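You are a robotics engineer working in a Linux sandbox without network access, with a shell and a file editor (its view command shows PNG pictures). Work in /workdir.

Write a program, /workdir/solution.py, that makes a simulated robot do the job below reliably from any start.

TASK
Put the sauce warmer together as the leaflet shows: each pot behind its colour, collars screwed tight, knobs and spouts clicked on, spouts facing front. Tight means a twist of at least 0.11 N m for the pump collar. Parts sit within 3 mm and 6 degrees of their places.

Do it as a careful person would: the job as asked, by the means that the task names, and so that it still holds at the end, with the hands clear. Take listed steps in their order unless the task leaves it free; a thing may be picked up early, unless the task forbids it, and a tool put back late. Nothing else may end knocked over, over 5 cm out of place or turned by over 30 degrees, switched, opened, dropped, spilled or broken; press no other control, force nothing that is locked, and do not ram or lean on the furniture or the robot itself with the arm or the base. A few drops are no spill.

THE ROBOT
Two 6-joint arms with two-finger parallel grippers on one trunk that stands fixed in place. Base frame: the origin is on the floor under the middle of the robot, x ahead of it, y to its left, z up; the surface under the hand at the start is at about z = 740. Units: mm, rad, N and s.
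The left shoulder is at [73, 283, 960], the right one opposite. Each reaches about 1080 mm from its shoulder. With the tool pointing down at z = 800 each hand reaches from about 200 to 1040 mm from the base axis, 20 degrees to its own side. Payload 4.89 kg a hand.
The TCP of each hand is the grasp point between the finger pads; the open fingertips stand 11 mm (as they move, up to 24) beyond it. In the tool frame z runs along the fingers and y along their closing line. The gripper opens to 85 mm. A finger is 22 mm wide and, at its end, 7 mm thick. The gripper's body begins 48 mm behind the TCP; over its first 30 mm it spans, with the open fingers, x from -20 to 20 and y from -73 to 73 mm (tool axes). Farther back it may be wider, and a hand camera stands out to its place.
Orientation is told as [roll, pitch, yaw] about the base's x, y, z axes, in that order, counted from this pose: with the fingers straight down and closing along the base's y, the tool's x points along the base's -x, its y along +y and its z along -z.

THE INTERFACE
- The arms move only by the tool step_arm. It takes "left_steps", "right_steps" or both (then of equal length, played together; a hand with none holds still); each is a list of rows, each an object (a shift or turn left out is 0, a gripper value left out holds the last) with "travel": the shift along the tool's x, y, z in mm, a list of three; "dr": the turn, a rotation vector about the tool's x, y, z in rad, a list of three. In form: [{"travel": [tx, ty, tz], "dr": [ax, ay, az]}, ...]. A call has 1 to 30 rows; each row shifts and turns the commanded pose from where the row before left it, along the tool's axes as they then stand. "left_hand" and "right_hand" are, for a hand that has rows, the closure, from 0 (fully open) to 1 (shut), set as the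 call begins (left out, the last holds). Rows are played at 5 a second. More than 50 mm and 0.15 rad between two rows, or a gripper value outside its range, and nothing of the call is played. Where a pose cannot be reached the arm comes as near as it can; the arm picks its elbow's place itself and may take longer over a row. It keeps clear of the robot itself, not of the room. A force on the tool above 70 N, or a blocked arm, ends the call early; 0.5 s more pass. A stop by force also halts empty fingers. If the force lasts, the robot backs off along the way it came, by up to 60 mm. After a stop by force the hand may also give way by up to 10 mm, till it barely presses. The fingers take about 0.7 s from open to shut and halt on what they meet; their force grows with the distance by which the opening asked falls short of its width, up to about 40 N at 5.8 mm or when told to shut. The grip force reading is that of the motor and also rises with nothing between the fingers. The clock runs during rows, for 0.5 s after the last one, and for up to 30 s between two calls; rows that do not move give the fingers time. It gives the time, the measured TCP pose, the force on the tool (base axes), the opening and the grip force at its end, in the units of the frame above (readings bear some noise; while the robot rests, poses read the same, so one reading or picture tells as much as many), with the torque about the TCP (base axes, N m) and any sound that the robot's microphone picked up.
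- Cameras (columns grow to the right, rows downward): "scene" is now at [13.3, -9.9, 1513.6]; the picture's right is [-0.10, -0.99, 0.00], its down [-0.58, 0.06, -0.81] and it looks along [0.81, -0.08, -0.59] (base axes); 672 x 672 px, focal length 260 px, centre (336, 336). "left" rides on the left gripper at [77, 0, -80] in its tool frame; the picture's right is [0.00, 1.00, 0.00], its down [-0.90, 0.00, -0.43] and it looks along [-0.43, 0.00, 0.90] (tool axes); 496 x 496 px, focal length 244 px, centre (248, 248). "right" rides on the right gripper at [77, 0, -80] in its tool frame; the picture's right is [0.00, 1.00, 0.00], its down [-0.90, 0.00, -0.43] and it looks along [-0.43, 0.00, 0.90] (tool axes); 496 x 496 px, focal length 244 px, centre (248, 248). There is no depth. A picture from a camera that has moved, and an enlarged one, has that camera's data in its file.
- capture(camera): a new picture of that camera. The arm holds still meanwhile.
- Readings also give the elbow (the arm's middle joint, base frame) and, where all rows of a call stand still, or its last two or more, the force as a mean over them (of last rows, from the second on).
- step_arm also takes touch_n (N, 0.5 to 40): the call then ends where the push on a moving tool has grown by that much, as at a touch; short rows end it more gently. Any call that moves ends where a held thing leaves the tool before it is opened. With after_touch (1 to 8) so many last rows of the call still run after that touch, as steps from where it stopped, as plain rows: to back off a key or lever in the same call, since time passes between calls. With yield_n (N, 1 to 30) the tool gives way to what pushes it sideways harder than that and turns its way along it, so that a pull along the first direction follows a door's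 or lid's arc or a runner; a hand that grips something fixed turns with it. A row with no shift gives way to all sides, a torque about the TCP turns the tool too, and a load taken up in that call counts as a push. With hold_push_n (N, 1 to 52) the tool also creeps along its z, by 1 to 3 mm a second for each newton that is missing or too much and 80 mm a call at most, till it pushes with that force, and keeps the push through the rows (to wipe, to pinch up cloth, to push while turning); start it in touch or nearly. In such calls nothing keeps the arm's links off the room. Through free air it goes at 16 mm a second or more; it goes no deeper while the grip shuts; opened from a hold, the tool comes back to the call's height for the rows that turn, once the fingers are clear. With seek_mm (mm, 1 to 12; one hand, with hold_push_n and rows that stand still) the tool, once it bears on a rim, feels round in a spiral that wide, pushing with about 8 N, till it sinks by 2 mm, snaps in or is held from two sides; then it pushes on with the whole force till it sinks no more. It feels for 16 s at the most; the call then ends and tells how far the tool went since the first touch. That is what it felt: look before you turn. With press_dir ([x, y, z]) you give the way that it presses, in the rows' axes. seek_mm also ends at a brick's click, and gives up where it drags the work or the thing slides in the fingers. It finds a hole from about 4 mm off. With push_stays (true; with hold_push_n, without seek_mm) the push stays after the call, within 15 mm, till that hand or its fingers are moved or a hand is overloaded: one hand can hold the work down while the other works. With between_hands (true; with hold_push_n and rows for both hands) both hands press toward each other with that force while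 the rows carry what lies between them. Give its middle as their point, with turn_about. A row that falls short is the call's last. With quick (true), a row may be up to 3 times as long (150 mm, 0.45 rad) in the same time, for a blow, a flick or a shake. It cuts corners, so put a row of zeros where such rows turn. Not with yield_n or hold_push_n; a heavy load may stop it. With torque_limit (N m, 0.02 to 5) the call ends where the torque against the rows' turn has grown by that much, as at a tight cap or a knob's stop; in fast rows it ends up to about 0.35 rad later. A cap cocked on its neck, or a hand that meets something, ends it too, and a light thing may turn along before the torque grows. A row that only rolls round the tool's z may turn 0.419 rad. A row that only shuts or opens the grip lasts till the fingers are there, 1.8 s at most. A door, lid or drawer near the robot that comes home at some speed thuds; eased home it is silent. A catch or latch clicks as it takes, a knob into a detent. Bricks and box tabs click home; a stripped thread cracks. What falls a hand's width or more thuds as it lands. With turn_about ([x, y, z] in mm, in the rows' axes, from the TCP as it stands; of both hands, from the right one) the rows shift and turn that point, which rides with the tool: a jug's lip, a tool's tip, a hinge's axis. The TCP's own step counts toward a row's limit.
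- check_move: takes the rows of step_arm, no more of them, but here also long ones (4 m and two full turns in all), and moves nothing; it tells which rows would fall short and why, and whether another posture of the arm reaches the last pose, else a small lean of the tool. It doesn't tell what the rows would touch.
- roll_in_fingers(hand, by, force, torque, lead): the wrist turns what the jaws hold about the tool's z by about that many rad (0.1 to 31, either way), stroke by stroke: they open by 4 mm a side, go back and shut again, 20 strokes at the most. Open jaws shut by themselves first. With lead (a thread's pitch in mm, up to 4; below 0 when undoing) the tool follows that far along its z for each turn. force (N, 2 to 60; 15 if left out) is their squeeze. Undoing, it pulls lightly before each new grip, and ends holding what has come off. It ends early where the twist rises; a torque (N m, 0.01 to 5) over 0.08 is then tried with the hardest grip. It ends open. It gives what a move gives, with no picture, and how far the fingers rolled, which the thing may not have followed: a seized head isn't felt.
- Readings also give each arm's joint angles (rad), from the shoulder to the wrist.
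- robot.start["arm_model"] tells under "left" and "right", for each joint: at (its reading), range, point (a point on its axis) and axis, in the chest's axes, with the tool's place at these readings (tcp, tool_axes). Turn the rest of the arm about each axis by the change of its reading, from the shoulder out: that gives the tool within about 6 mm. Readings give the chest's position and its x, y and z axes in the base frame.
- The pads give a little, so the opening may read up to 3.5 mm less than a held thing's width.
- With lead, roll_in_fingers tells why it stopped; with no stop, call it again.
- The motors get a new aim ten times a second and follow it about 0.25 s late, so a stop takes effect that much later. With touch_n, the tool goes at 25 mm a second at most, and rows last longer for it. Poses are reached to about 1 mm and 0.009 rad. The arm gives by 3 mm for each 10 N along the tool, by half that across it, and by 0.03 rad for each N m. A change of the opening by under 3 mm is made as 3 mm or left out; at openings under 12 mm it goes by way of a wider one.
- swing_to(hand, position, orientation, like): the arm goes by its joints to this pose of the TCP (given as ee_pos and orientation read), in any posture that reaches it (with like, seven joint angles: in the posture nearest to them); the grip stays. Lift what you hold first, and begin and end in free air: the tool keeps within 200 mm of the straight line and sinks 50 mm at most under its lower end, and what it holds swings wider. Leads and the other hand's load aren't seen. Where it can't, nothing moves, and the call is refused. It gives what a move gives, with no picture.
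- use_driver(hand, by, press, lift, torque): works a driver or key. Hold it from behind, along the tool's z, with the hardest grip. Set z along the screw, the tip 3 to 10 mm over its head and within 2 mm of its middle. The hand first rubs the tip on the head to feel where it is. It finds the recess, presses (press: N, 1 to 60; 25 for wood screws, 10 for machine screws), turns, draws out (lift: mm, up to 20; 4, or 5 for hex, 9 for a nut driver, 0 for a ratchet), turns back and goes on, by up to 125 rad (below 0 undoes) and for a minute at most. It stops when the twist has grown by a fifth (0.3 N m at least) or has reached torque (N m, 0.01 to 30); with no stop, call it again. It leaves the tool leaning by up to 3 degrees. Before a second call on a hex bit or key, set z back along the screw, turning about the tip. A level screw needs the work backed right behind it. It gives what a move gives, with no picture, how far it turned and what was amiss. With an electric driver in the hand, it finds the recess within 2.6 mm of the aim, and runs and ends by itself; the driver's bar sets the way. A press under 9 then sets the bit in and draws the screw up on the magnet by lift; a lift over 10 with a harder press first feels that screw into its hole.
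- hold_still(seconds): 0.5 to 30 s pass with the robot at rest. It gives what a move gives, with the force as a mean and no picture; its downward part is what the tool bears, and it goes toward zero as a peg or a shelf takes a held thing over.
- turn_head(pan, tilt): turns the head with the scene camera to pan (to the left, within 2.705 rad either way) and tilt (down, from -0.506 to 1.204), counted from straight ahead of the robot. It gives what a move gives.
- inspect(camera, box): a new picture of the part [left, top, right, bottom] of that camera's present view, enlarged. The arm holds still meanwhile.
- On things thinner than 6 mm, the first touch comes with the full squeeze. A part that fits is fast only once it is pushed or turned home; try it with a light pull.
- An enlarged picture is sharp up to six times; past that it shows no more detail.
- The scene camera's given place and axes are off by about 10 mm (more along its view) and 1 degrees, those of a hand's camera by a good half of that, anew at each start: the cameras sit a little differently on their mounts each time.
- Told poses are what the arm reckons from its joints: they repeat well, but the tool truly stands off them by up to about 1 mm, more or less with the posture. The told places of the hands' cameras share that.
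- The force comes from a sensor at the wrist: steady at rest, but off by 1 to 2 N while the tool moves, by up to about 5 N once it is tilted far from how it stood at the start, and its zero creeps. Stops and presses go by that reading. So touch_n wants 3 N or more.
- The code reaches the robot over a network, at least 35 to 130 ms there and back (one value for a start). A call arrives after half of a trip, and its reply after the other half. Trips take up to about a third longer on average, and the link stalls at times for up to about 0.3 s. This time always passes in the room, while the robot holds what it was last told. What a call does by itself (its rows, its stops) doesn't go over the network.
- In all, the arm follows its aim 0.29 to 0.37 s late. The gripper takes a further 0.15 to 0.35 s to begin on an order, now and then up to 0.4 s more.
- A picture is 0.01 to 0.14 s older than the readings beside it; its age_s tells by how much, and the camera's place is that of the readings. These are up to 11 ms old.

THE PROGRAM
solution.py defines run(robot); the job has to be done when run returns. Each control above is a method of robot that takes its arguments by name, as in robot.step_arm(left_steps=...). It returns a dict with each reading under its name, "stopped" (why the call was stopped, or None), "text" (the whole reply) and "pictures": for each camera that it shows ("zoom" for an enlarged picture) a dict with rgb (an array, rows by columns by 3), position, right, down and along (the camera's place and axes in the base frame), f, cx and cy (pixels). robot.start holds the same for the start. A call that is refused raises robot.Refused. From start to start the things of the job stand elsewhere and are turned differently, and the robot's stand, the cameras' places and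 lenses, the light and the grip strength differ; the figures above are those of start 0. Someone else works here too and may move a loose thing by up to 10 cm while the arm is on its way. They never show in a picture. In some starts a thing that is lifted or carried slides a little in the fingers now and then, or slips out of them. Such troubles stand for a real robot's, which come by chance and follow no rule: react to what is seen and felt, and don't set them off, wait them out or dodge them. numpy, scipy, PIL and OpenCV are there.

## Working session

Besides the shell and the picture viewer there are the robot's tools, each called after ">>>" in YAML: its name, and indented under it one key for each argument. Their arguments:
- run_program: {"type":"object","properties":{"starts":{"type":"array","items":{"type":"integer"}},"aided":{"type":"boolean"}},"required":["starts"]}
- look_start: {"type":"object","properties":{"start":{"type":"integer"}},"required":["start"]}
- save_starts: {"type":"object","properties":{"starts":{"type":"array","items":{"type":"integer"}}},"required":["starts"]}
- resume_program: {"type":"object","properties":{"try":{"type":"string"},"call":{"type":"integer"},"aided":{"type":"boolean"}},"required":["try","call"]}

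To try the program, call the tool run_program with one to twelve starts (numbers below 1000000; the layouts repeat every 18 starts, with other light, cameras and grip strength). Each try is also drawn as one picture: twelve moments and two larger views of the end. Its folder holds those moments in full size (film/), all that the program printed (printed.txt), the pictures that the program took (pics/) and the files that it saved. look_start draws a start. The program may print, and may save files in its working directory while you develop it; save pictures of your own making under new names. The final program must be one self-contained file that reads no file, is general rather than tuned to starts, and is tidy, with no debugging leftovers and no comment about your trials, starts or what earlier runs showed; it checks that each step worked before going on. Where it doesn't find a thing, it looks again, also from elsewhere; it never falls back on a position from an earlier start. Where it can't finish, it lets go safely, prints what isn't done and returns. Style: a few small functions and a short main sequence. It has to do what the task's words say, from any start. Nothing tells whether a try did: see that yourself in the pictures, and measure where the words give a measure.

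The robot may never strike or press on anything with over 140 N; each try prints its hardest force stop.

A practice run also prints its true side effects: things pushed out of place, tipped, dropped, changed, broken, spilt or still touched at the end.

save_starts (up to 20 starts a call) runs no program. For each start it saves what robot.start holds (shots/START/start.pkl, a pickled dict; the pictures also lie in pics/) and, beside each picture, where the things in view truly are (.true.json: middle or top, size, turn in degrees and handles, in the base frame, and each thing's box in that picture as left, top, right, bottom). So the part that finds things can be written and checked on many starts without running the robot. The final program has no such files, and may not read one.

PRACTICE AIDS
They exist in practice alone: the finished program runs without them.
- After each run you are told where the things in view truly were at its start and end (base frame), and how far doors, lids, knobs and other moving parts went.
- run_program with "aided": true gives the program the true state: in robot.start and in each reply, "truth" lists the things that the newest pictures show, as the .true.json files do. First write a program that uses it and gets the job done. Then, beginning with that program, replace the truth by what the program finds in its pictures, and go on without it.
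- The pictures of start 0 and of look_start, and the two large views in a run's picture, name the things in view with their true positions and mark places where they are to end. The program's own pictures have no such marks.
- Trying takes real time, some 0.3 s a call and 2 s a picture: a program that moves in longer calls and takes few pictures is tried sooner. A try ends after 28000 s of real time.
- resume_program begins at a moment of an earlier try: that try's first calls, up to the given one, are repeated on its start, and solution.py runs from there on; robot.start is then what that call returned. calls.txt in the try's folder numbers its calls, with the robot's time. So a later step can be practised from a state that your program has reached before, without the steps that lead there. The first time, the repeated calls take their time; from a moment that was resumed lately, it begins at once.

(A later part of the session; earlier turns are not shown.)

```bash
cd /workdir && for s in 27 35 40; do echo "=== $s"; cat runs/024_start$s/printed.txt | cut -c1-200 | tail -22; grep -n -E "DROP|TROUBLE|see_around|> pick_up|> set_down|> install" runs/024_start$s/log.txt | grep -i -A200 -m1 "install spout" | cut -c1-200 | head -70; done
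```

```text
=== 27
Trouble with the left pump body: the fingers do not hold the pump body.
Trouble with the right pump body: the pump body is not where it was.
Trouble with the left spring: the fingers do not hold the spring.
Trouble with the left collar: the fingers do not hold the collar.
Trouble with the right collar: the fingers do not hold the collar.
Trouble with the left spout: the fingers do not hold the spout.
Trouble with the left spout: no hand can bring the spout to its place.
Trouble with the left spout: the spout is not where it was.
Trouble with the left spout: no hand can bring the spout to its place.
Trouble with the right spout: a spout is nowhere to be seen.
time cap
801:[635|1200] > install spout left
802:[635|1200] > pick_up left cost 0.4 tilt 0.00 world -0.00 w9 at [-0.  0. 25.] yaw 0.05 spin 0.0 (837.5,355.3,764.0 y2.7 l0.1)
817:[649|1227]   DROP spout (830.7,99.1,883.1 y13.8 l0.2)
820:[651|1229] !!! TROUBLE the fingers do not hold the spout
854:[675|1252]   see_around spout 233 at [825.  98.] (798.6,74.0,865.5 y144.2 l159.6) sure 0.19 NO 39s  | T d(52.7,385.9,53.9) y1 l0
859:[682|1282]   see_around spout 234 at [1011. -180.] (1055.6,-141.6,771.1 y79.6 l129.6) sure 0.26 NO 43s  | T d(298.7,127.3,-30.0) y1 l0
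863:[688|1308]   see_around spout 235 at [1116. -372.] (1119.6,-380.7,781.2 y70.3 l176.3) sure 0.19 NO 35s  | T d(387.8,-107.9,-24.0) y1 l0
868:[695|1337]   see_around spout 236 at [1095.  454.] (1137.9,434.9,748.7 y128.7 l89.8) sure 0.18 NO 50s  | T d(381.8,744.8,-10.8) y1 l0
872:[701|1363]   see_around spout 237 at [825.  28.] (809.6,19.6,858.0 y7.6 l163.6) sure 0.12 NO 34s  | T d(71.2,285.3,59.3) y1 l0
876:[707|1385]   see_around spout 238 at [895.  98.] (921.2,112.9,817.1 y107.3 l14.0) sure 0.25 NO 56s  | T d(182.9,378.6,45.7) y1 l0
880:[713|1410]   see_around spout 239 at [895.  28.] (932.5,36.1,818.0 y-90.6 l16.4) sure 0.23 NO 63s  | T d(183.0,357.4,49.2) y1 l0
884:[719|1437]   see_around spout 240 at [895. 168.] (921.8,119.6,819.9 y-86.2 l30.5) sure 0.19 NO 37s  | T d(168.6,443.3,43.9) y1 l0
888:[725|1461]   see_around spout 241 at [825. 238.] (850.3,251.8,767.5 y-94.9 l120.3) sure 0.15 NO 73s  | T d(92.7,573.2,-28.5) y1 l0
892:[731|1501]   see_around spout 242 at [965.  98.] (987.6,62.8,784.1 y-99.5 l153.8) sure 0.22 NO 49s  | T d(249.9,381.7,-19.6) y1 l0
897:[738|1532]   see_around spout 243 at [895. -42.] (925.8,-36.0,886.0 y90.6 l151.8) sure 0.17 NO 52s  | T d(191.4,232.8,84.1) y1 l0
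902:[745|1564]   see_around spout 244 at [965.  28.] (941.6,38.8,868.4 y-154.2 l172.1) sure 0.17 NO 52s  | T d(194.2,356.5,61.9) y1 l0
906:[751|1589]   see_around spout 245 at [965. 168.] (993.2,188.5,772.4 y52.4 l165.5) sure 0.24 NO 46s  | T d(253.8,455.6,-29.2) y1 l0
911:[758|1622]   see_around spout 246 at [965. -42.] (982.6,-12.8,761.0 y-86.0 l115.2) sure 0.40 noted 65s  | T d(253.1,308.0,-32.6) y1 l0
913:[758|1622] > install spout left
914:[758|1622] !!! TROUBLE no hand can bring the spout to its place
948:[782|1662]   see_around spout 261 at [996.  -6.] (978.9,20.6,758.0 y97.4 l111.1) sure 0.24 NO 34s  | T d(254.6,291.2,-34.5) y1 l0
952:[788|1687]   see_around spout 262 at [1011. -180.] (1055.5,-141.2,770.2 y88.0 l127.6) sure 0.25 NO 37s  | T d(297.2,126.8,-28.3) y1 l0
956:[794|1712]   see_around spout 263 at [1116. -372.] (1127.8,-369.7,775.9 y148.8 l160.5) sure 0.17 NO 37s  | T d(390.4,-102.4,-25.2) y1 l0
961:[801|1742]   see_around spout 264 at [1095.  454.] (1138.6,435.4,748.6 y131.7 l89.6) sure 0.18 NO 35s  | T d(382.0,744.9,-10.8) y1 l0
965:[807|1766]   see_around spout 265 at [926.  -6.] (937.5,20.6,858.0 y-60.6 l163.7) sure 0.19 NO 29s  | T d(191.3,341.3,55.2) y1 l0
970:[814|1797]   see_around spout 266 at [996. -76.] (1025.0,-81.9,779.2 y35.5 l176.3) sure 0.25 NO 51s  | T d(281.8,187.3,-26.1) y1 l0
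975:[821|1829]   see_around spout 267 at [996.  64.] (1037.5,60.6,745.3 y-112.3 l50.0) sure 0.22 NO 36s  | T d(290.0,384.9,-29.4) y1 l0
980:[828|1860]   see_around spout 268 at [926. -76.] (961.2,-29.1,823.6 y109.9 l44.3) sure 0.17 NO 35s  | T d(219.3,233.1,42.5) y1 l0
985:[835|1888]   see_around spout 269 at [926.  64.] (936.7,34.3,857.7 y-61.1 l166.8) sure 0.19 NO 34s  | T d(189.5,354.6,54.5) y1 l0
990:[842|1919]   see_around spout 270 at [1066.  -76.] (1053.2,-76.5,764.2 y86.2 l126.6) sure 0.18 NO 43s  | T d(295.4,191.6,-34.7) y1 l0
995:[849|1950]   see_around spout 271 at [1066.   64.] (1033.2,83.4,796.6 y77.4 l101.6) sure 0.12 NO 42s  | T d(285.8,363.5,-17.3) y1 l0
999:[855|1972]   see_around spout 272 at [856.  -6.] (827.4,-29.8,867.4 y77.2 l158.8) sure 0.14 NO 32s  | T d(75.2,279.8,55.3) y1 l0
1003:[861|1993]   see_around spout 273 at [996. 134.] (1010.4,97.4,777.7 y-48.5 l174.9) sure 0.21 NO 27s  | T d(261.9,416.1,-27.4) y1 l0
1011:[865|2012] > install spout left
1012:[865|2012] > pick_up left cost 0.4 tilt 0.00 world 0.00 w9 at [-0.  0. 25.] yaw 0.05 spin 0.0 (844.7,254.0,764.4 y2.7 l0.1)
1016:[868|2016] !!! TROUBLE the spout is not where it was
1050:[892|2037]   see_around spout 291 at [839. 254.] (835.8,254.8,765.0 y-89.2 l118.5) sure 0.33 noted 46s  | T d(106.8,574.8,-29.8) y1 l0
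1052:[892|2037] > install spout left
1053:[892|2037] !!! TROUBLE no hand can bring the spout to its place
1087:[916|2088]   see_around spout 306 at [849. 261.] (829.5,251.7,767.2 y-67.1 l107.9) sure 0.29 NO 45s  | T d(99.3,574.1,-19.0) y1 l0
1092:[923|2135]   see_around spout 307 at [1011. -180.] (1042.1,-144.0,777.1 y110.9 l158.5) sure 0.23 NO 51s  | T d(291.5,123.1,-24.5) y1 l0
1096:[929|2159]   see_around spout 308 at [1116. -372.] (1147.8,-353.9,745.0 y115.7 l89.0) sure 0.20 NO 28s  | T d(397.2,-91.5,-40.4) y1 l0
1101:[936|2188]   see_around spout 309 at [1095.  454.] (1126.5,439.2,777.4 y-104.9 l179.6) sure 0.16 NO 33s  | T d(382.6,758.7,-27.1) y1 l0
1105:[942|2212]   see_around spout 310 at [849. 331.] (817.9,289.5,767.1 y-116.6 l74.9) sure 0.13 NO 68s  | T d(95.0,606.1,-23.5) y1 l0
1109:[948|2253]   see_around spout 311 at [849. 121.] (834.1,103.3,869.2 y130.4 l94.8) sure 0.12 NO 37s  | T d(74.3,370.6,94.3) y1 l0
1113:[954|2273]   see_around spout 312 at [919. 121.] (926.6,98.1,852.2 y29.0 l153.0) sure 0.16 NO 27s  | T d(190.7,363.4,56.2) y1 l0
1117:[960|2295]   see_around spout 313 at [989. 191.] (1016.8,162.9,743.8 y151.8 l72.3) sure 0.21 NO 38s  | T d(276.0,473.6,-14.1) y1 l0
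1121:[966|2319]   see_around spout 314 at [989. 121.] (1011.4,67.9,739.9 y-93.5 l42.8) sure 0.25 NO 34s  | T d(260.1,393.0,-40.0) y1 l0
1125:[972|2343]   see_around spout 315 at [849.  51.] (837.2,79.1,904.2 y-9.8 l135.5) sure 0.10 NO 31s  | T d(77.9,386.7,93.9) y1 l0
1129:[978|2363]   see_around spout 316 at [919.  51.] (948.4,40.2,867.2 y35.0 l162.1) sure 0.14 NO 29s  | T d(196.2,352.9,57.1) y1 l0
1133:[984|2386]   see_around spout 317 at [1059.  191.] (1049.7,199.8,770.8 y8.9 l60.3) sure 0.13 NO 28s  | T d(275.5,489.0,-26.6) y1 l0
1137:[990|2408]   see_around spout 318 at [989.  51.] (1029.0,66.0,746.4 y-112.1 l38.1) sure 0.27 NO 30s  | T d(283.3,388.9,-24.6) y1 l0
1141:[996|2431]   see_around spout 319 at [1059.  121.] (1030.3,73.3,747.9 y-103.2 l38.9) sure 0.14 NO 29s  | T d(280.4,396.2,-24.1) y1 l0
1178:[1021|2509] > install spout left
1179:[1021|2509] > pick_up right cost 0.8 tilt 0.38 world 0.38 w9 at [-0.  0. 29.] yaw 0.01 spin 0.0 (770.2,-294.3,764.1 y0.5 l0.3)
1205:[1044|2552] > install spout right
1206:[1044|2552] !!! TROUBLE a spout is nowhere to be seen
1239:[1067|2573]   see_around spout 350 at [849. 261.] (829.5,251.4,767.2 y-64.8 l108.4) sure 0.29 NO 45s  | T d(39.0,186.0,-111.5) y13 l0
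1244:[1074|2619]   see_around spout 351 at [1011. -180.] (1055.4,-141.2,770.3 y88.4 l127.7) sure 0.25 NO 49s  | T d(237.2,-261.2,-121.0) y13 l0
1248:[1080|2643]   see_around spout 352 at [1116. -371.] (1147.5,-354.9,745.5 y110.5 l86.2) sure 0.20 NO 30s  | T d(332.7,-479.4,-130.8) y13 l0
1253:[1087|2671]   see_around spout 353 at [1095.  454.] (1137.1,434.9,748.0 y124.6 l89.9) sure 0.17 NO 33s  | T d(321.4,357.2,-104.5) y13 l0
1257:[1093|2695]   see_around spout 354 at [849. 331.] (817.9,289.5,767.1 y-116.9 l74.2) sure 0.12 NO 50s  | T d(35.1,218.1,-116.3) y13 l0
1261:[1099|2736]   see_around spout 355 at [849. 121.] (822.9,115.4,857.2 y-0.9 l35.9) sure 0.17 NO 43s  | T d(1.7,10.6,4.8) y13 l0
1265:[1105|2760]   see_around spout 356 at [919. 121.] (925.6,103.4,852.7 y37.1 l145.4) sure 0.17 NO 36s  | T d(128.9,-20.1,-34.8) y13 l0
1269:[1111|2782]   see_around spout 357 at [989. 191.] (1017.2,162.6,744.4 y153.2 l72.6) sure 0.19 NO 32s  | T d(215.9,85.5,-106.6) y13 l0
1273:[1117|2805]   see_around spout 358 at [989. 121.] (1025.7,73.9,772.9 y-97.1 l154.5) sure 0.23 NO 34s  | T d(209.5,5.3,-121.3) y13 l0
1277:[1123|2830]   see_around spout 359 at [849.  51.] (818.9,65.6,853.2 y-116.0 l170.0) sure 0.12 NO 36s  | T d(8.6,-2.3,-42.8) y13 l0
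1281:[1129|2854]   see_around spout 360 at [919.  51.] (910.2,82.1,869.2 y146.4 l142.4) sure 0.16 NO 34s  | T d(122.3,-28.9,-30.0) y13 l0
1285:[1135|2877]   see_around spout 361 at [1059.  191.] (1037.4,221.8,776.6 y33.5 l70.6) sure 0.12 NO 31s  | T d(209.6,111.3,-116.9) y13 l0
1316:  File "solution.py", line 1634, in see_around
=== 35
Trouble with the left pump body: the fingers do not hold the pump body.
Trouble with the right plunger: the fingers do not hold the plunger.
Trouble with the right collar: the collar is not where it was.
Trouble with the right collar: the fingers do not hold the collar.
Trouble with the right spout: the fingers do not hold the spout.
Trouble with the right spout: a spout is nowhere to be seen.
Trouble with the right spout: a spout is nowhere to be seen.
Trouble with the right spout: the spout is not where it was.
Trouble with the right spout: a spout is nowhere to be seen.
Trouble with the right spout: no hand can bring the spout to its place.
time cap
730:[571|1129] > install spout left
731:[571|1129] > pick_up left cost 0.8 tilt 0.38 world 0.38 w9 at [-0.  0. 29.] yaw -0.21 spin 0.0 (752.0,-196.3,764.0 y-12.0 l0.1)
756:[593|1166] > install spout right
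757:[593|1166] > pick_up left cost 0.4 tilt 0.00 world -0.00 w9 at [-0.  0. 25.] yaw -0.01 spin 0.0 (841.5,437.8,764.0 y-0.7 l0.1)
768:[603|1181]   DROP spout (840.7,438.6,875.6 y-0.6 l0.4)
771:[605|1184] !!! TROUBLE the fingers do not hold the spout
803:[628|1206]   see_around spout 214 at [838. 436.] (840.1,435.5,769.5 y20.2 l116.5) sure 0.17 NO 46s  | T d(12.9,15.2,765.1) y-38 l105
807:[634|1246]   see_around spout 215 at [1000.  357.] (1018.2,321.5,776.2 y-99.3 l167.5) sure 0.22 NO 49s  | T d(191.2,-42.6,748.9) y-38 l105
811:[640|1271]   see_around spout 216 at [995. 669.] (959.1,711.4,770.3 y-176.4 l151.2) sure 0.07 NO 39s  | T d(151.8,312.6,745.8) y-38 l105
815:[646|1296]   see_around spout 217 at [838. 366.] (825.0,364.1,798.5 y-24.7 l166.6) sure 0.17 NO 59s  | T d(-10.7,-1.9,768.1) y-38 l105
819:[652|1337]   see_around spout 218 at [908. 296.] (902.6,261.0,853.8 y-19.2 l159.0) sure 0.08 NO 47s  | T d(75.6,59.2,-43.6) y-4 l0
823:[658|1363]   see_around spout 219 at [838. 226.] (828.3,191.5,861.5 y-4.1 l28.4) sure 0.29 NO 43s  | T d(0.6,-8.5,0.7) y-4 l0
827:[664|1388]   see_around spout 220 at [908. 226.] (909.8,232.3,836.1 y-32.0 l59.1) sure 0.17 NO 39s  | T d(82.5,40.5,-50.2) y-4 l0
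831:[670|1411]   see_around spout 221 at [1048.  366.] (1023.2,333.7,776.0 y-84.5 l173.4) sure 0.16 NO 33s  | T d(193.9,-29.8,748.8) y-38 l105
835:[676|1434]   see_around spout 222 at [978. 226.] (1006.1,187.6,777.8 y-36.9 l162.0) sure 0.22 NO 69s  | T d(207.7,4.5,-115.3) y-4 l0
839:[682|1462]   see_around spout 223 at [1048.  296.] (1045.4,290.3,769.5 y-97.9 l137.7) sure 0.19 NO 46s  | T d(202.1,-71.7,747.3) y-38 l105
843:[688|1487]   see_around spout 224 at [1048.  226.] (1011.5,214.2,777.3 y-116.6 l166.9) sure 0.12 NO 39s  | T d(214.0,27.6,-120.9) y-4 l0
880:[713|1569] > install spout right
881:[713|1569] !!! TROUBLE a spout is nowhere to be seen
913:[736|1590]   see_around spout 248 at [838. 436.] (817.7,436.8,792.8 y79.3 l175.4) sure 0.23 NO 61s  | T d(-14.1,22.2,765.5) y-38 l105
917:[742|1631]   see_around spout 249 at [1000.  357.] (1018.9,319.9,775.2 y-46.7 l166.4) sure 0.23 NO 51s  | T d(190.3,-42.1,750.5) y-38 l105
921:[748|1656]   see_around spout 250 at [995. 669.] (1000.2,688.1,775.2 y-3.5 l171.4) sure 0.07 NO 44s  | T d(141.8,302.1,747.9) y-38 l105
925:[754|1682]   see_around spout 251 at [838. 366.] (824.9,364.3,798.0 y-27.8 l166.2) sure 0.15 NO 87s  | T d(-10.7,-1.7,767.7) y-38 l105
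929:[760|1723]   see_around spout 252 at [908. 296.] (907.6,248.6,854.3 y-8.9 l152.6) sure 0.15 NO 55s  | T d(80.0,47.6,-41.7) y-4 l0
933:[766|1751]   see_around spout 253 at [838. 226.] (829.4,229.4,864.0 y-3.9 l35.3) sure 0.31 NO 42s  | T d(0.2,8.9,1.9) y-4 l0
937:[772|1775]   see_around spout 254 at [908. 226.] (908.0,238.9,818.3 y92.2 l11.4) sure 0.17 NO 39s  | T d(102.9,5.4,-37.0) y-4 l0
941:[778|1798]   see_around spout 255 at [1048.  366.] (1017.7,324.7,774.6 y11.6 l158.6) sure 0.14 NO 29s  | T d(187.1,-34.2,755.6) y-38 l105
945:[784|1822]   see_around spout 256 at [978. 226.] (1007.1,198.3,777.7 y-126.9 l163.3) sure 0.23 NO 31s  | T d(212.0,10.6,-121.0) y-4 l0
949:[790|1846]   see_around spout 257 at [1048.  296.] (1045.7,290.7,769.4 y-93.5 l136.8) sure 0.19 NO 42s  | T d(203.0,-71.6,746.4) y-38 l105
953:[796|1871]   see_around spout 258 at [1048.  226.] (1010.7,214.4,779.1 y-107.9 l167.4) sure 0.13 NO 29s  | T d(213.1,28.1,-118.7) y-4 l0
990:[821|1952] > install spout right
991:[821|1952] !!! TROUBLE a spout is nowhere to be seen
1023:[844|1973]   see_around spout 282 at [838. 436.] (818.9,392.1,788.2 y-44.0 l175.6) sure 0.17 NO 45s  | T d(-12.5,29.2,761.5) y-38 l105
1027:[850|2013]   see_around spout 283 at [1000.  357.] (1018.1,319.8,774.8 y-54.2 l165.2) sure 0.22 NO 47s  | T d(190.0,-42.3,750.0) y-38 l105
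1031:[856|2036]   see_around spout 284 at [995. 669.] (998.3,688.3,775.9 y-16.7 l172.1) sure 0.06 NO 32s  | T d(140.2,301.8,748.0) y-38 l105
1035:[862|2059]   see_around spout 285 at [838. 366.] (838.4,388.3,747.3 y99.5 l19.6) sure 0.18 NO 44s  | T d(14.0,-29.1,751.6) y-38 l105
1039:[868|2098]   see_around spout 286 at [908. 296.] (867.6,291.8,792.9 y111.2 l152.5) sure 0.08 NO 47s  | T d(83.8,70.9,-108.8) y-4 l0
1043:[874|2125]   see_around spout 287 at [838. 226.] (829.4,229.7,863.9 y-4.3 l36.0) sure 0.33 noted 31s  | T d(0.2,9.1,1.9) y-4 l0
1045:[874|2125] > install spout right
1046:[874|2125] > pick_up left cost 2.5 tilt 0.63 world -0.00 w9 at [-47.  -5.  30.] yaw -0.07 spin None (829.4,229.7,863.9 y-4.3 l36.0)
1050:[877|2147] !!! TROUBLE the spout is not where it was
1082:[900|2170]   see_around spout 302 at [823. 221.] (808.5,257.4,850.5 y102.1 l153.2) sure 0.20 NO 25s  | T d(-5.5,20.6,-43.1) y-4 l0
1086:[906|2192]   see_around spout 303 at [1000.  358.] (1001.2,368.6,768.4 y81.7 l133.7) sure 0.24 NO 31s  | T d(180.5,-47.2,747.7) y-38 l105
1090:[912|2215]   see_around spout 304 at [995. 669.] (1032.8,711.2,770.7 y0.4 l149.9) sure 0.06 NO 28s  | T d(174.3,312.6,745.7) y-38 l105
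1094:[918|2238]   see_around spout 305 at [823. 151.] (794.6,96.5,820.6 y-93.2 l34.8) sure 0.20 NO 28s  | T d(-10.7,-82.7,-53.5) y-4 l0
1098:[924|2261]   see_around spout 306 at [893. 221.] (897.1,210.9,863.5 y84.3 l28.3) sure 0.15 NO 30s  | T d(82.3,-21.3,6.4) y-4 l0
1102:[930|2283]   see_around spout 307 at [893. 151.] (936.6,175.6,820.0 y-89.9 l37.8) sure 0.15 NO 44s  | T d(120.8,-16.6,-35.3) y-4 l0
1106:[936|2308]   see_around spout 308 at [893. 291.] (901.7,245.7,849.4 y6.2 l147.9) sure 0.16 NO 34s  | T d(73.0,46.3,-43.9) y-4 l0
1110:[942|2334]   see_around spout 309 at [823.  81.] (792.8,106.6,860.9 y18.3 l171.2) sure 0.22 NO 31s  | T d(-11.2,-81.5,-39.5) y-4 l0
1114:[948|2358]   see_around spout 310 at [823. 361.] (847.8,334.5,759.4 y-90.9 l79.8) sure 0.29 NO 61s  | T d(-1.7,-27.0,752.3) y-38 l105
1118:[954|2398]   see_around spout 311 at [963. 221.] (986.1,177.6,767.3 y-82.5 l128.3) sure 0.22 NO 41s  | T d(198.9,-7.3,-120.9) y-4 l0
1122:[960|2421]   see_around spout 312 at [893.  81.] (910.6,71.5,824.3 y-102.8 l41.9) sure 0.27 NO 31s  | T d(110.8,-107.5,-53.6) y-4 l0
1126:[966|2443]   see_around spout 313 at [963. 151.] (986.0,160.6,772.1 y71.8 l134.5) sure 0.24 NO 30s  | T d(193.6,-78.4,-117.5) y-4 l0
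1130:[972|2465]   see_around spout 314 at [963. 291.] (983.3,261.7,757.2 y-98.4 l106.0) sure 0.16 NO 28s  | T d(171.4,-104.0,742.8) y-38 l105
1167:[997|2545] > install spout right
1168:[997|2545] !!! TROUBLE a spout is nowhere to be seen
1200:[1020|2566]   see_around spout 338 at [823. 221.] (789.0,188.6,855.7 y-88.1 l168.4) sure 0.25 NO 25s  | T d(-8.3,2.9,-41.1) y-4 l0
1204:[1026|2588]   see_around spout 339 at [1000.  358.] (1020.6,320.1,770.4 y-50.5 l165.1) sure 0.26 NO 31s  | T d(192.5,-41.9,745.8) y-38 l105
1208:[1032|2611]   see_around spout 340 at [995. 669.] (958.9,712.1,769.8 y-177.1 l150.5) sure 0.06 NO 32s  | T d(151.5,313.1,745.2) y-38 l105
1212:[1038|2634]   see_around spout 341 at [823. 151.] (794.8,96.5,819.0 y-92.5 l32.9) sure 0.20 NO 34s  | T d(-11.0,-83.0,-54.0) y-4 l0
1216:[1044|2656]   see_around spout 342 at [893. 221.] (897.1,212.3,864.2 y84.9 l27.9) sure 0.16 NO 32s  | T d(82.5,-20.7,6.5) y-4 l0
1220:[1050|2679]   see_around spout 343 at [893. 151.] (892.8,122.7,835.0 y-76.9 l125.5) sure 0.21 NO 31s  | T d(105.3,-61.5,-51.5) y-4 l0
1224:[1056|2702]   see_around spout 344 at [893. 291.] (900.7,246.2,849.3 y6.7 l148.1) sure 0.19 NO 37s  | T d(72.0,46.8,-44.0) y-4 l0
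1228:[1062|2729]   see_around spout 345 at [823.  81.] (793.4,107.6,860.4 y0.3 l170.6) sure 0.20 NO 31s  | T d(-10.9,-80.3,-39.9) y-4 l0
1232:[1068|2751]   see_around spout 346 at [823. 361.] (849.1,335.4,756.5 y-90.2 l77.6) sure 0.36 noted 46s  | T d(-2.3,-27.5,752.0) y-38 l105
1234:[1068|2751] > install spout right
1235:[1068|2751] !!! TROUBLE no hand can bring the spout to its place
1267:[1091|2802]   see_around spout 360 at [834. 342.] (847.1,334.8,761.9 y-89.3 l82.5) sure 0.20 NO 44s  | T d(-0.1,-25.6,750.7) y-38 l105
1271:[1097|2843]   see_around spout 361 at [1000.  358.] (1019.1,320.6,774.4 y-52.5 l166.7) sure 0.20 NO 48s  | T d(190.8,-41.6,749.4) y-38 l105
1275:[1103|2868]   see_around spout 362 at [995. 669.] (977.7,712.0,771.4 y15.0 l149.7) sure 0.07 NO 34s  | T d(120.6,312.7,744.9) y-38 l105
=== 40
Trouble with the right pump body: the fingers do not hold the pump body.
Trouble with the right spring: the spring is not where it was.
Trouble with the left plunger: the fingers do not hold the plunger.
Trouble with the right plunger: the fingers do not hold the plunger.
Trouble with the left collar: the fingers do not hold the collar.
Trouble with the right spout: the fingers do not hold the spout.
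Trouble with the right spout: the spout is not where it was.
Trouble with the right spout: the spout is not where it was.
Trouble with the right spout: the spout is not where it was.
Trouble with the right spout: no hand can bring the spout to its place.
Trouble with the right spout: no hand can bring the spout to its place.
Trouble with the right spout: a spout is nowhere to be seen.
Trouble with the right spout: a spout is nowhere to be seen.
Not done: the right spout and all that follows.
701:[545|989] > install spout left
702:[545|989] > pick_up left cost 0.4 tilt 0.00 world -0.00 w9 at [-0.  0. 25.] yaw 0.12 spin 0.0 (725.8,362.2,764.0 y6.6 l0.2)
753:[586|1071] > install spout right
754:[586|1071] > pick_up right cost 0.6 tilt 0.12 world 0.12 w9 at [-0.  0. 26.] yaw 0.01 spin 0.0 (781.9,-304.1,764.0 y0.5 l0.1)
766:[597|1094]   DROP spout (782.0,-270.9,880.9 y1.5 l0.2)
769:[599|1097] !!! TROUBLE the fingers do not hold the spout
797:[616|1104] > install spout right
798:[616|1104] > pick_up right cost 0.6 tilt 0.12 world 0.12 w9 at [-0.  0. 26.] yaw -0.01 spin 0.0 (776.2,-305.7,763.9 y-0.5 l0.1)
802:[619|1113] !!! TROUBLE the spout is not where it was
834:[642|1135]   see_around spout 249 at [ 771. -306.] (731.7,-304.1,793.0 y-104.7 l136.4) sure 0.15 NO 46s  | T d(2.5,-399.3,-101.5) y2 l0
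838:[648|1176]   see_around spout 250 at [ 771. -236.] (778.5,-253.2,765.4 y-58.1 l118.3) sure 0.17 NO 71s  | T d(48.5,-343.0,-115.6) y2 l0
851:[656|1230] > install spout right
852:[656|1230] > pick_up right cost 0.5 tilt 0.12 world 0.12 w9 at [-0.  0. 26.] yaw 0.01 spin 0.0 (785.9,-201.5,763.7 y0.5 l0.1)
856:[659|1234] !!! TROUBLE the spout is not where it was
888:[682|1257]   see_around spout 268 at [ 780. -202.] (768.0,-202.3,770.8 y83.5 l108.1) sure 0.21 NO 47s  | T d(43.0,-347.5,-111.5) y2 l0
892:[688|1298]   see_around spout 269 at [ 780. -272.] (776.8,-251.0,751.2 y89.7 l68.1) sure 0.22 NO 91s  | T d(52.0,-395.3,-119.1) y2 l0
896:[694|1339]   see_around spout 270 at [780. -62.] (756.4,-21.9,859.8 y60.4 l159.2) sure 0.13 NO 74s  | T d(8.3,-164.7,-39.1) y2 l0
900:[700|1365]   see_around spout 271 at [850. -62.] (843.9,-27.5,845.4 y16.5 l130.1) sure 0.11 NO 62s  | T d(78.2,-163.6,-47.4) y2 l0
904:[706|1392]   see_around spout 272 at [920. -62.] (943.5,-38.5,752.2 y93.0 l102.2) sure 0.14 NO 39s  | T d(219.9,-182.6,-130.7) y2 l0
908:[712|1415]   see_around spout 273 at [780.   8.] (737.2,-2.5,855.9 y83.3 l167.8) sure 0.22 NO 49s  | T d(-0.3,-147.1,-40.7) y2 l0
912:[718|1440]   see_around spout 274 at [ 990. -202.] (976.1,-179.8,776.1 y-43.6 l174.2) sure 0.17 NO 34s  | T d(234.7,-272.5,-120.3) y2 l0
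916:[724|1462]   see_around spout 275 at [850.   8.] (865.9,23.7,818.4 y97.3 l39.0) sure 0.30 NO 36s  | T d(123.6,-127.4,-58.6) y2 l0
920:[730|1486]   see_around spout 276 at [ 990. -132.] (986.1,-111.6,773.8 y159.1 l169.0) sure 0.22 NO 48s  | T d(238.3,-202.6,-119.2) y2 l0
924:[736|1512]   see_around spout 277 at [640.   8.] (615.1,12.2,802.3 y154.0 l108.7) sure 0.05 NO 49s  | T d(-118.2,-110.7,-106.1) y2 l0
929:[743|1547]   see_around spout 278 at [920.   8.] (973.0,-33.2,737.6 y-90.4 l26.6) sure 0.32 noted 55s  | T d(221.4,-126.8,-122.7) y2 l0
931:[743|1547] > install spout right
932:[743|1547] > pick_up right cost 1.2 tilt 0.75 world 0.66 w9 at [ 0. -0. 32.] yaw 1.56 spin None (973.0,-33.2,737.6 y-90.4 l26.6)
937:[747|1579] !!! TROUBLE the spout is not where it was
969:[770|1604]   see_around spout 293 at [966. -28.] (981.6,-32.5,778.3 y33.1 l177.6) sure 0.23 NO 33s  | T d(238.1,-176.7,-119.6) y2 l0
973:[776|1628]   see_around spout 294 at [896. -28.] (862.1,22.4,821.8 y109.3 l48.3) sure 0.19 NO 41s  | T d(126.2,-127.7,-59.7) y2 l0
978:[783|1658]   see_around spout 295 at [966.  42.] (984.2,26.9,775.5 y-112.1 l169.4) sure 0.19 NO 45s  | T d(235.8,-120.3,-117.0) y2 l0
983:[790|1692]   see_around spout 296 at [1036.  -28.] (1005.4,-37.2,802.2 y51.5 l111.5) sure 0.07 NO 37s  | T d(254.3,-161.9,-106.3) y2 l0
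988:[797|1722]   see_around spout 297 at [896.  42.] (898.7,33.4,744.9 y86.0 l21.5) sure 0.60 noted 35s  | T d(148.8,-104.3,-108.0) y2 l0
990:[797|1722] > install spout right
991:[797|1722] !!! TROUBLE no hand can bring the spout to its place
1023:[820|1762]   see_around spout 311 at [895.  33.] (880.8,63.4,741.8 y91.8 l26.1) sure 0.42 noted 38s  | T d(137.4,-70.0,-107.6) y2 l0
1025:[820|1762] > install spout right
1026:[820|1762] !!! TROUBLE no hand can bring the spout to its place
1058:[843|1803]   see_around spout 325 at [880.  65.] (845.0,37.4,843.8 y-90.0 l136.7) sure 0.17 NO 24s  | T d(114.3,-55.8,-48.8) y2 l0
1062:[849|1825]   see_around spout 326 at [810.  65.] (835.2,81.0,818.6 y92.4 l15.9) sure 0.18 NO 28s  | T d(98.6,-63.2,-40.6) y2 l0
1066:[855|1847]   see_around spout 327 at [880.  -5.] (847.0,-51.3,840.7 y-87.6 l130.6) sure 0.13 NO 29s  | T d(117.6,-144.1,-50.0) y2 l0
1070:[861|1869]   see_around spout 328 at [880. 135.] (839.7,152.9,844.1 y93.7 l138.2) sure 0.17 NO 37s  | T d(110.9,9.2,-48.6) y2 l0
1075:[868|1900]   see_around spout 329 at [810.  -5.] (773.3,-10.1,935.4 y-159.2 l87.9) sure 0.11 NO 44s  | T d(49.4,-121.9,32.6) y2 l0
1080:[875|1931]   see_around spout 330 at [810. 135.] (834.2,125.0,867.4 y92.4 l28.0) sure 0.21 NO 40s  | T d(83.2,-20.0,6.4) y2 l0
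1084:[881|1953]   see_around spout 331 at [950.  -5.] (969.7,-51.9,775.3 y-45.6 l160.9) sure 0.25 NO 28s  | T d(230.5,-143.1,-118.2) y2 l0
1088:[887|1976]   see_around spout 332 at [950. 135.] (990.2,133.8,774.7 y139.3 l168.7) sure 0.27 NO 27s  | T d(241.8,-12.0,-120.1) y2 l0
1092:[893|1999]   see_around spout 333 at [740.  65.] (745.1,65.0,856.9 y-116.5 l171.9) sure 0.12 NO 34s  | T d(-2.5,-28.1,-39.4) y2 l0
1096:[899|2023]   see_around spout 334 at [1020.   65.] (989.6,101.5,777.2 y105.3 l167.7) sure 0.15 NO 28s  | T d(241.8,-43.5,-119.1) y2 l0
1100:[905|2046]   see_around spout 335 at [740.  -5.] (749.3,14.0,856.2 y-107.7 l170.2) sure 0.14 NO 36s  | T d(1.3,-79.2,-40.2) y2 l0
1137:[930|2121] > install spout right
1138:[930|2121] !!! TROUBLE a spout is nowhere to be seen
1170:[953|2143]   see_around spout 359 at [880.  65.] (845.4,37.3,844.1 y-89.4 l137.6) sure 0.17 NO 21s  | T d(114.4,-55.9,-48.6) y2 l0
1174:[959|2165]   see_around spout 360 at [810.  65.] (835.0,80.5,819.4 y91.8 l17.0) sure 0.18 NO 29s  | T d(98.5,-63.9,-40.2) y2 l0
1178:[965|2188]   see_around spout 361 at [880.  -5.] (848.2,-51.3,841.5 y-87.5 l132.7) sure 0.12 NO 43s  | T d(118.3,-144.2,-49.7) y2 l0
1182:[971|2212]   see_around spout 362 at [880. 135.] (839.8,153.4,843.3 y91.1 l137.9) sure 0.17 NO 33s  | T d(111.1,9.4,-48.9) y2 l0
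1187:[978|2243]   see_around spout 363 at [810.  -5.] (777.7,-7.0,939.2 y-146.0 l102.6) sure 0.13 NO 33s  | T d(49.1,-111.7,36.3) y2 l0
1192:[985|2272]   see_around spout 364 at [810. 135.] (846.4,88.3,859.7 y-91.0 l33.0) sure 0.18 NO 34s  | T d(95.0,-2.1,-6.3) y2 l0
1196:[991|2295]   see_around spout 365 at [950.  -5.] (960.2,-38.4,778.6 y-88.1 l153.5) sure 0.24 NO 37s  | T d(226.2,-131.9,-116.6) y2 l0
1200:[997|2319]   see_around spout 366 at [950. 135.] (990.7,132.6,773.3 y133.9 l169.2) sure 0.27 NO 31s  | T d(242.6,-13.0,-121.9) y2 l0
1204:[1003|2343]   see_around spout 367 at [740.  65.] (746.2,50.1,818.9 y91.3 l31.6) sure 0.15 NO 33s  | T d(-5.3,-96.8,-45.6) y2 l0
1208:[1009|2366]   see_around spout 368 at [1020.   65.] (985.2,107.9,775.2 y-108.5 l167.1) sure 0.18 NO 30s  | T d(236.6,-39.7,-116.2) y2 l0
1212:[1015|2388]   see_around spout 369 at [740.  -5.] (749.2,15.0,856.9 y-113.2 l170.8) sure 0.13 NO 28s  | T d(1.1,-78.1,-39.3) y2 l0
1249:[1040|2461] > install spout right
1250:[1040|2461] !!! TROUBLE a spout is nowhere to be seen
```

```bash
cd /workdir && for s in 36 39; do echo "=== $s"; cat runs/024_start$s/printed.txt | cut -c1-200 | tail -22; grep -n -E "DROP|TROUBLE|see_around|> pick_up|> set_down" runs/024_start$s/log.txt | cut -c1-200 | tail -32; done; grep "TRUTH" runs/024_start36/log.txt | tail -16 | cut -c1-150
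```

```text
=== 36
Trouble with the right collar: the fingers do not hold the collar.
Trouble with the left spout: the fingers do not hold the spout.
Trouble with the left spout: no hand can bring the spout to its place.
Trouble with the left spout: no hand can bring the spout to its place.
Traceback (most recent call last):
  File "solution.py", line 1645, in run
    try: _run(Spy(robot))
         ~~~~^^^^^^^^^^^^
  File "solution.py", line 1526, in run
    persist(bench, f"the {well.name} {step.shape.name}", install, step, well)
    ~~~~~~~^^^^^^^^^^^^^^^^^^^^^^^^^^^^^^^^^^^^^^^^^^^^^^^^^^^^^^^^^^^^^^^^^^
  File "solution.py", line 1512, in persist
    review(bench)
    ~~~~~~^^^^^^^
  File "solution.py", line 1616, in review
    if DBG['reviews'] > DBG.get('most', 7): raise SystemError('enough')
                                            ^^^^^^^^^^^^^^^^^^^^^^^^^^^
SystemError: enough
447:[338|496] > pick_up left cost 3.4 tilt 1.55 world -0.00 w19 at [ 5.  1. 13.] yaw -1.41 spin None (785.7,253.4,749.7 y90.4 l89.1)
457:[347|545] > set_down 
467:[359|565]   see_around spring 180 at [661. 100.] (667.5,65.7,750.9 y98.5 l90.6) sure 0.47 noted 47s  | T d(-0.6,-0.1,0.5) y-81 l90
468:[359|565] > pick_up left cost 2.1 tilt 1.13 world 0.45 w19 at [ 6. -0. 29.] yaw -1.42 spin None (667.5,65.7,750.9 y98.5 l90.6)
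478:[368|613] > set_down 
488:[380|638]   see_around spring 184 at [661. 100.] (660.6,101.5,738.5 y0.0 l0.0) sure 0.59 noted 40s  | T d(-0.4,0.5,-1.9) y160 l0
489:[380|638] > pick_up left cost 0.0 tilt 0.00 world 0.00 w19 at [-0.  0. 52.] yaw -0.52 spin 0.26 (660.6,101.5,738.5 y0.0 l0.0)
508:[397|694] > pick_up right cost 0.1 tilt 0.12 world 0.11 w19 at [-0. -0. 54.] yaw 0.26 spin 0.26 (822.7,-323.7,740.1 y0.0 l0.5)
528:[415|732] > pick_up left cost 0.0 tilt 0.00 world 0.00 w10 at [-0.  0. 58.] yaw -0.05 spin -0.26 (729.2,293.2,743.9 y-2.9 l0.1)
550:[435|770] > pick_up right cost 0.1 tilt 0.12 world 0.12 w10 at [-0. -0. 60.] yaw 0.35 spin 0.0 (731.1,-178.9,743.9 y-9.9 l0.1)
562:[446|792]   DROP plunger (730.1,-178.8,875.0 y-9.8 l0.5)
565:[448|795] !!! TROUBLE the fingers do not hold the plunger
602:[475|818]   see_around plunger 217 at [ 723. -175.] (795.0,-160.7,750.1 y163.7 l77.2) sure 0.12 NO 18s  | T d(-53.7,21.2,10.5) y147 l95
606:[481|836]   see_around plunger 218 at [ 792. -165.] (772.7,-147.3,751.7 y-31.1 l95.0) sure 0.61 noted 21s  | T d(-0.2,0.5,-1.0) y147 l95
609:[481|836] > pick_up right cost 3.2 tilt 1.21 world 0.45 w10 at [ 2. -0. 44.] yaw 2.59 spin None (772.7,-147.3,751.7 y-31.1 l95.0)
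619:[490|862] > set_down 
626:[496|874] !!! TROUBLE the arm did not get where it was sent
665:[515|892] > pick_up left cost 0.2 tilt 0.12 world 0.12 w10 at [-0.  0. 60.] yaw -0.52 spin -0.52 (659.6,100.6,740.9 y-30.1 l0.2)
686:[534|926] > pick_up left cost 0.4 tilt 0.00 world -0.00 w38 at [ 0. -0.  2.] yaw -0.55 spin 0.26 (643.8,39.2,740.0 y-1.4 l0.2)
696:[543|940]   DROP collar (643.9,38.5,770.3 y-0.6 l0.1)
699:[545|944] !!! TROUBLE the fingers do not hold the collar
733:[571|967]   see_around collar 247 at [644.  39.] (643.1,39.3,740.0 y0.5 l0.0) sure 0.64 noted 18s  | T d(-0.9,0.3,0.0) y21 l0
736:[571|967] > pick_up left cost 0.4 tilt 0.00 world 0.00 w38 at [ 0. -0.  2.] yaw -0.52 spin 0.26 (643.1,39.3,740.0 y0.5 l0.0)
832:[646|1142] > pick_up right cost 0.6 tilt 0.12 world 0.12 w38 at [0. 0. 3.] yaw 0.27 spin 0.26 (692.0,165.7,740.0 y0.4 l0.1)
848:[660|1170]   DROP collar (805.1,10.7,922.0 y11.4 l0.2)
851:[662|1173] !!! TROUBLE the fingers do not hold the collar
961:[740|1328] > pick_up left cost 0.3 tilt 0.00 world -0.00 w9 at [-0.  0. 25.] yaw -0.05 spin 0.0 (731.4,345.0,764.1 y-3.0 l0.3)
971:[749|1344] !!! TROUBLE the fingers do not hold the spout
1005:[773|1365]   see_around spout 307 at [710. 376.] (750.2,377.3,754.3 y38.0 l104.5) sure 0.51 noted 91s  | T d(0.1,-0.4,-0.6) y-135 l105
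1008:[773|1365] !!! TROUBLE no hand can bring the spout to its place
1042:[797|1416]   see_around spout 322 at [727. 382.] (750.6,377.6,753.8 y44.5 l103.9) sure 0.54 noted 59s  | T d(0.0,-0.3,1.5) y-135 l105
1045:[797|1416] !!! TROUBLE no hand can bring the spout to its place
=== 39
Trouble with the left pot: the fingers do not hold the pot.
Trouble with the right pot: the fingers do not hold the pot.
Trouble with the left plunger: the fingers do not hold the plunger.
Trouble with the right plunger: the fingers do not hold the plunger.
Trouble with the right plunger: no hand can bring the plunger to its place.
Trouble with the right plunger: no hand can bring the plunger to its place.
Trouble with the right plunger: no hand can bring the plunger to its place.
Trouble with the right plunger: no hand can bring the plunger to its place.
Trouble with the right plunger: no hand can bring the plunger to its place.
Trouble with the right plunger: no hand can bring the plunger to its place.
Trouble with the right plunger: no hand can bring the plunger to its place.
Not done: the right plunger and all that follows.
97:[81|127]   see_around pot 46 at [880. -50.] (873.7,-49.1,740.1 y9.7 l0.0) sure 0.78 noted 25s  | T d(-0.3,-0.1,0.1) y81 l0
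105:[86|138] > pick_up left cost 0.4 tilt 0.38 world 0.38 w4 at [-28. -33.  79.] yaw -0.62 spin 0.26 (873.7,-49.1,740.1 y9.7 l0.0)
126:[106|176] > pick_up left cost 0.1 tilt 0.00 world 0.00 w4 at [-0. 43. 75.] yaw 0.00 spin 0.52 (902.4,378.4,739.8 y0.1 l0.1)
140:[120|196]   DROP pot (872.7,114.0,824.9 y41.3 l0.2)
143:[122|199] !!! TROUBLE the fingers do not hold the pot
193:[153|230] > pick_up left cost 0.8 tilt 0.12 world 0.12 w28 at [  0.   0. 103.] yaw -1.01 spin 0.0 (906.1,559.3,740.1 y-118.1 l0.2)
226:[178|286] > pick_up left cost 0.5 tilt 0.50 world 0.50 w28 at [  0.  -0. 107.] yaw -0.80 spin 0.0 (745.6,-261.1,740.0 y-31.0 l0.1)
254:[201|336] > pick_up left cost 0.1 tilt 0.00 world 0.00 w19 at [-0.  0. 52.] yaw -1.31 spin 0.79 (679.5,-149.4,740.0 y0.0 l0.2)
273:[218|371] > pick_up left cost 0.1 tilt 0.12 world 0.12 w19 at [-0.  0. 54.] yaw -0.00 spin -0.52 (618.5,432.9,740.0 y-0.0 l0.1)
292:[235|404] > pick_up left cost 0.0 tilt 0.00 world -0.00 w10 at [-0.  0. 58.] yaw 0.04 spin -0.52 (794.8,466.8,744.0 y2.1 l0.0)
303:[245|423]   DROP plunger (807.7,408.3,884.7 y-2.9 l0.2)
306:[247|426] !!! TROUBLE the fingers do not hold the plunger
344:[275|448]   see_around plunger 126 at [808. 414.] (808.9,415.9,763.6 y-8.2 l0.0) sure 0.66 noted 28s  | T d(-0.1,-0.1,0.1) y-2 l0
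347:[275|448] > pick_up left cost 0.0 tilt 0.00 world 0.00 w10 at [-0.  0. 58.] yaw -0.14 spin -0.52 (808.9,415.9,763.6 y-8.2 l0.0)
370:[297|497] > pick_up left cost 0.1 tilt 0.12 world 0.12 w10 at [-0.  0. 60.] yaw -0.65 spin 0.0 (754.2,-60.1,744.0 y-7.1 l0.1)
382:[308|519]   DROP plunger (756.7,-59.7,874.6 y-7.1 l0.2)
385:[310|523] !!! TROUBLE the fingers do not hold the plunger
422:[337|548]   see_around plunger 152 at [754. -62.] (781.5,-111.4,767.8 y87.4 l91.4) sure 0.09 NO 25s  | T d(-195.5,-42.0,17.8) y-26 l95
426:[343|567]   see_around plunger 153 at [967. -28.] (1018.1,-41.5,751.4 y169.0 l94.4) sure 0.67 noted 26s  | T d(-0.5,0.5,-0.9) y-26 l95
429:[343|567] !!! TROUBLE no hand can bring the plunger to its place
466:[370|602]   see_around plunger 171 at [967. -28.] (1018.3,-41.7,751.8 y151.3 l94.9) sure 0.67 noted 22s  | T d(-0.2,0.3,-0.8) y-26 l95
469:[370|602] !!! TROUBLE no hand can bring the plunger to its place
506:[397|637]   see_around plunger 189 at [967. -28.] (1018.1,-41.7,752.1 y168.9 l94.9) sure 0.65 noted 18s  | T d(-0.5,0.3,-0.5) y-26 l95
509:[397|637] !!! TROUBLE no hand can bring the plunger to its place
546:[424|672]   see_around plunger 207 at [967. -28.] (1018.0,-41.3,751.5 y158.0 l94.8) sure 0.63 noted 20s  | T d(-0.6,0.6,-1.1) y-26 l95
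549:[424|672] !!! TROUBLE no hand can bring the plunger to its place
586:[451|706]   see_around plunger 225 at [967. -28.] (1018.2,-41.6,751.8 y164.0 l94.8) sure 0.67 noted 17s  | T d(-0.5,0.4,-0.8) y-26 l95
589:[451|706] !!! TROUBLE no hand can bring the plunger to its place
626:[478|741]   see_around plunger 243 at [967. -28.] (1018.1,-41.4,751.7 y151.5 l94.8) sure 0.66 noted 18s  | T d(-0.5,0.6,-0.9) y-26 l95
629:[478|741] !!! TROUBLE no hand can bring the plunger to its place
666:[505|775]   see_around plunger 261 at [967. -28.] (1018.0,-41.4,750.7 y151.4 l94.2) sure 0.66 noted 20s  | T d(-0.6,0.4,-1.5) y-26 l95
669:[505|775] !!! TROUBLE no hand can bring the plunger to its place
[753|1351]    TRUTH review pump knob [695.0, -46.0, 753.0] [740.0, 766.0] y -79.0 l 0
[777|1402]    TRUTH review sauce warmer housing [811.0, 67.0, 780.0] [740.0, 820.0] y -93.0 l 0
[777|1402]    TRUTH review brown sauce pot [815.0, 126.0, 802.0] [752.0, 852.0] y 4.0 l 0
[777|1402]    TRUTH review pump body [814.0, 125.0, 819.0] [758.0, 880.0] y -94.0 l 0
[777|1402]    TRUTH review pump spring [814.0, 126.0, 797.0] [762.0, 832.0] y 106.0 l 0
[777|1402]    TRUTH review plunger [814.0, 126.0, 874.0] [832.0, 917.0] y -108.0 l 0
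[777|1402]    TRUTH review orange sauce pot [808.0, 7.0, 802.0] [752.0, 852.0] y -130.0 l 0
[777|1402]    TRUTH review pump body [807.0, 7.0, 819.0] [758.0, 880.0] y -92.0 l 0
[777|1402]    TRUTH review pump spring [808.0, 8.0, 797.0] [762.0, 832.0] y 178.0 l 0
[777|1402]    TRUTH review plunger [807.0, 8.0, 874.0] [832.0, 917.0] y 76.0 l 0
[777|1402]    TRUTH review pump collar [807.0, 7.0, 876.0] [868.0, 884.0] y -74.0 l 0
[777|1402]    TRUTH review spout [719.0, 374.0, 748.0] [734.0, 763.0] y 135.0 l 105
[777|1402]    TRUTH review pump knob [628.0, 160.0, 753.0] [740.0, 766.0] y -137.0 l 0
[777|1402]    TRUTH review pump collar [814.0, 125.0, 876.0] [868.0, 884.0] y -58.0 l 0
[777|1402]    TRUTH review spout [698.0, -226.0, 785.0] [764.0, 806.0] y -100.0 l 0
[777|1402]    TRUTH review pump knob [695.0, -46.0, 753.0] [740.0, 766.0] y -79.0 l 0
```

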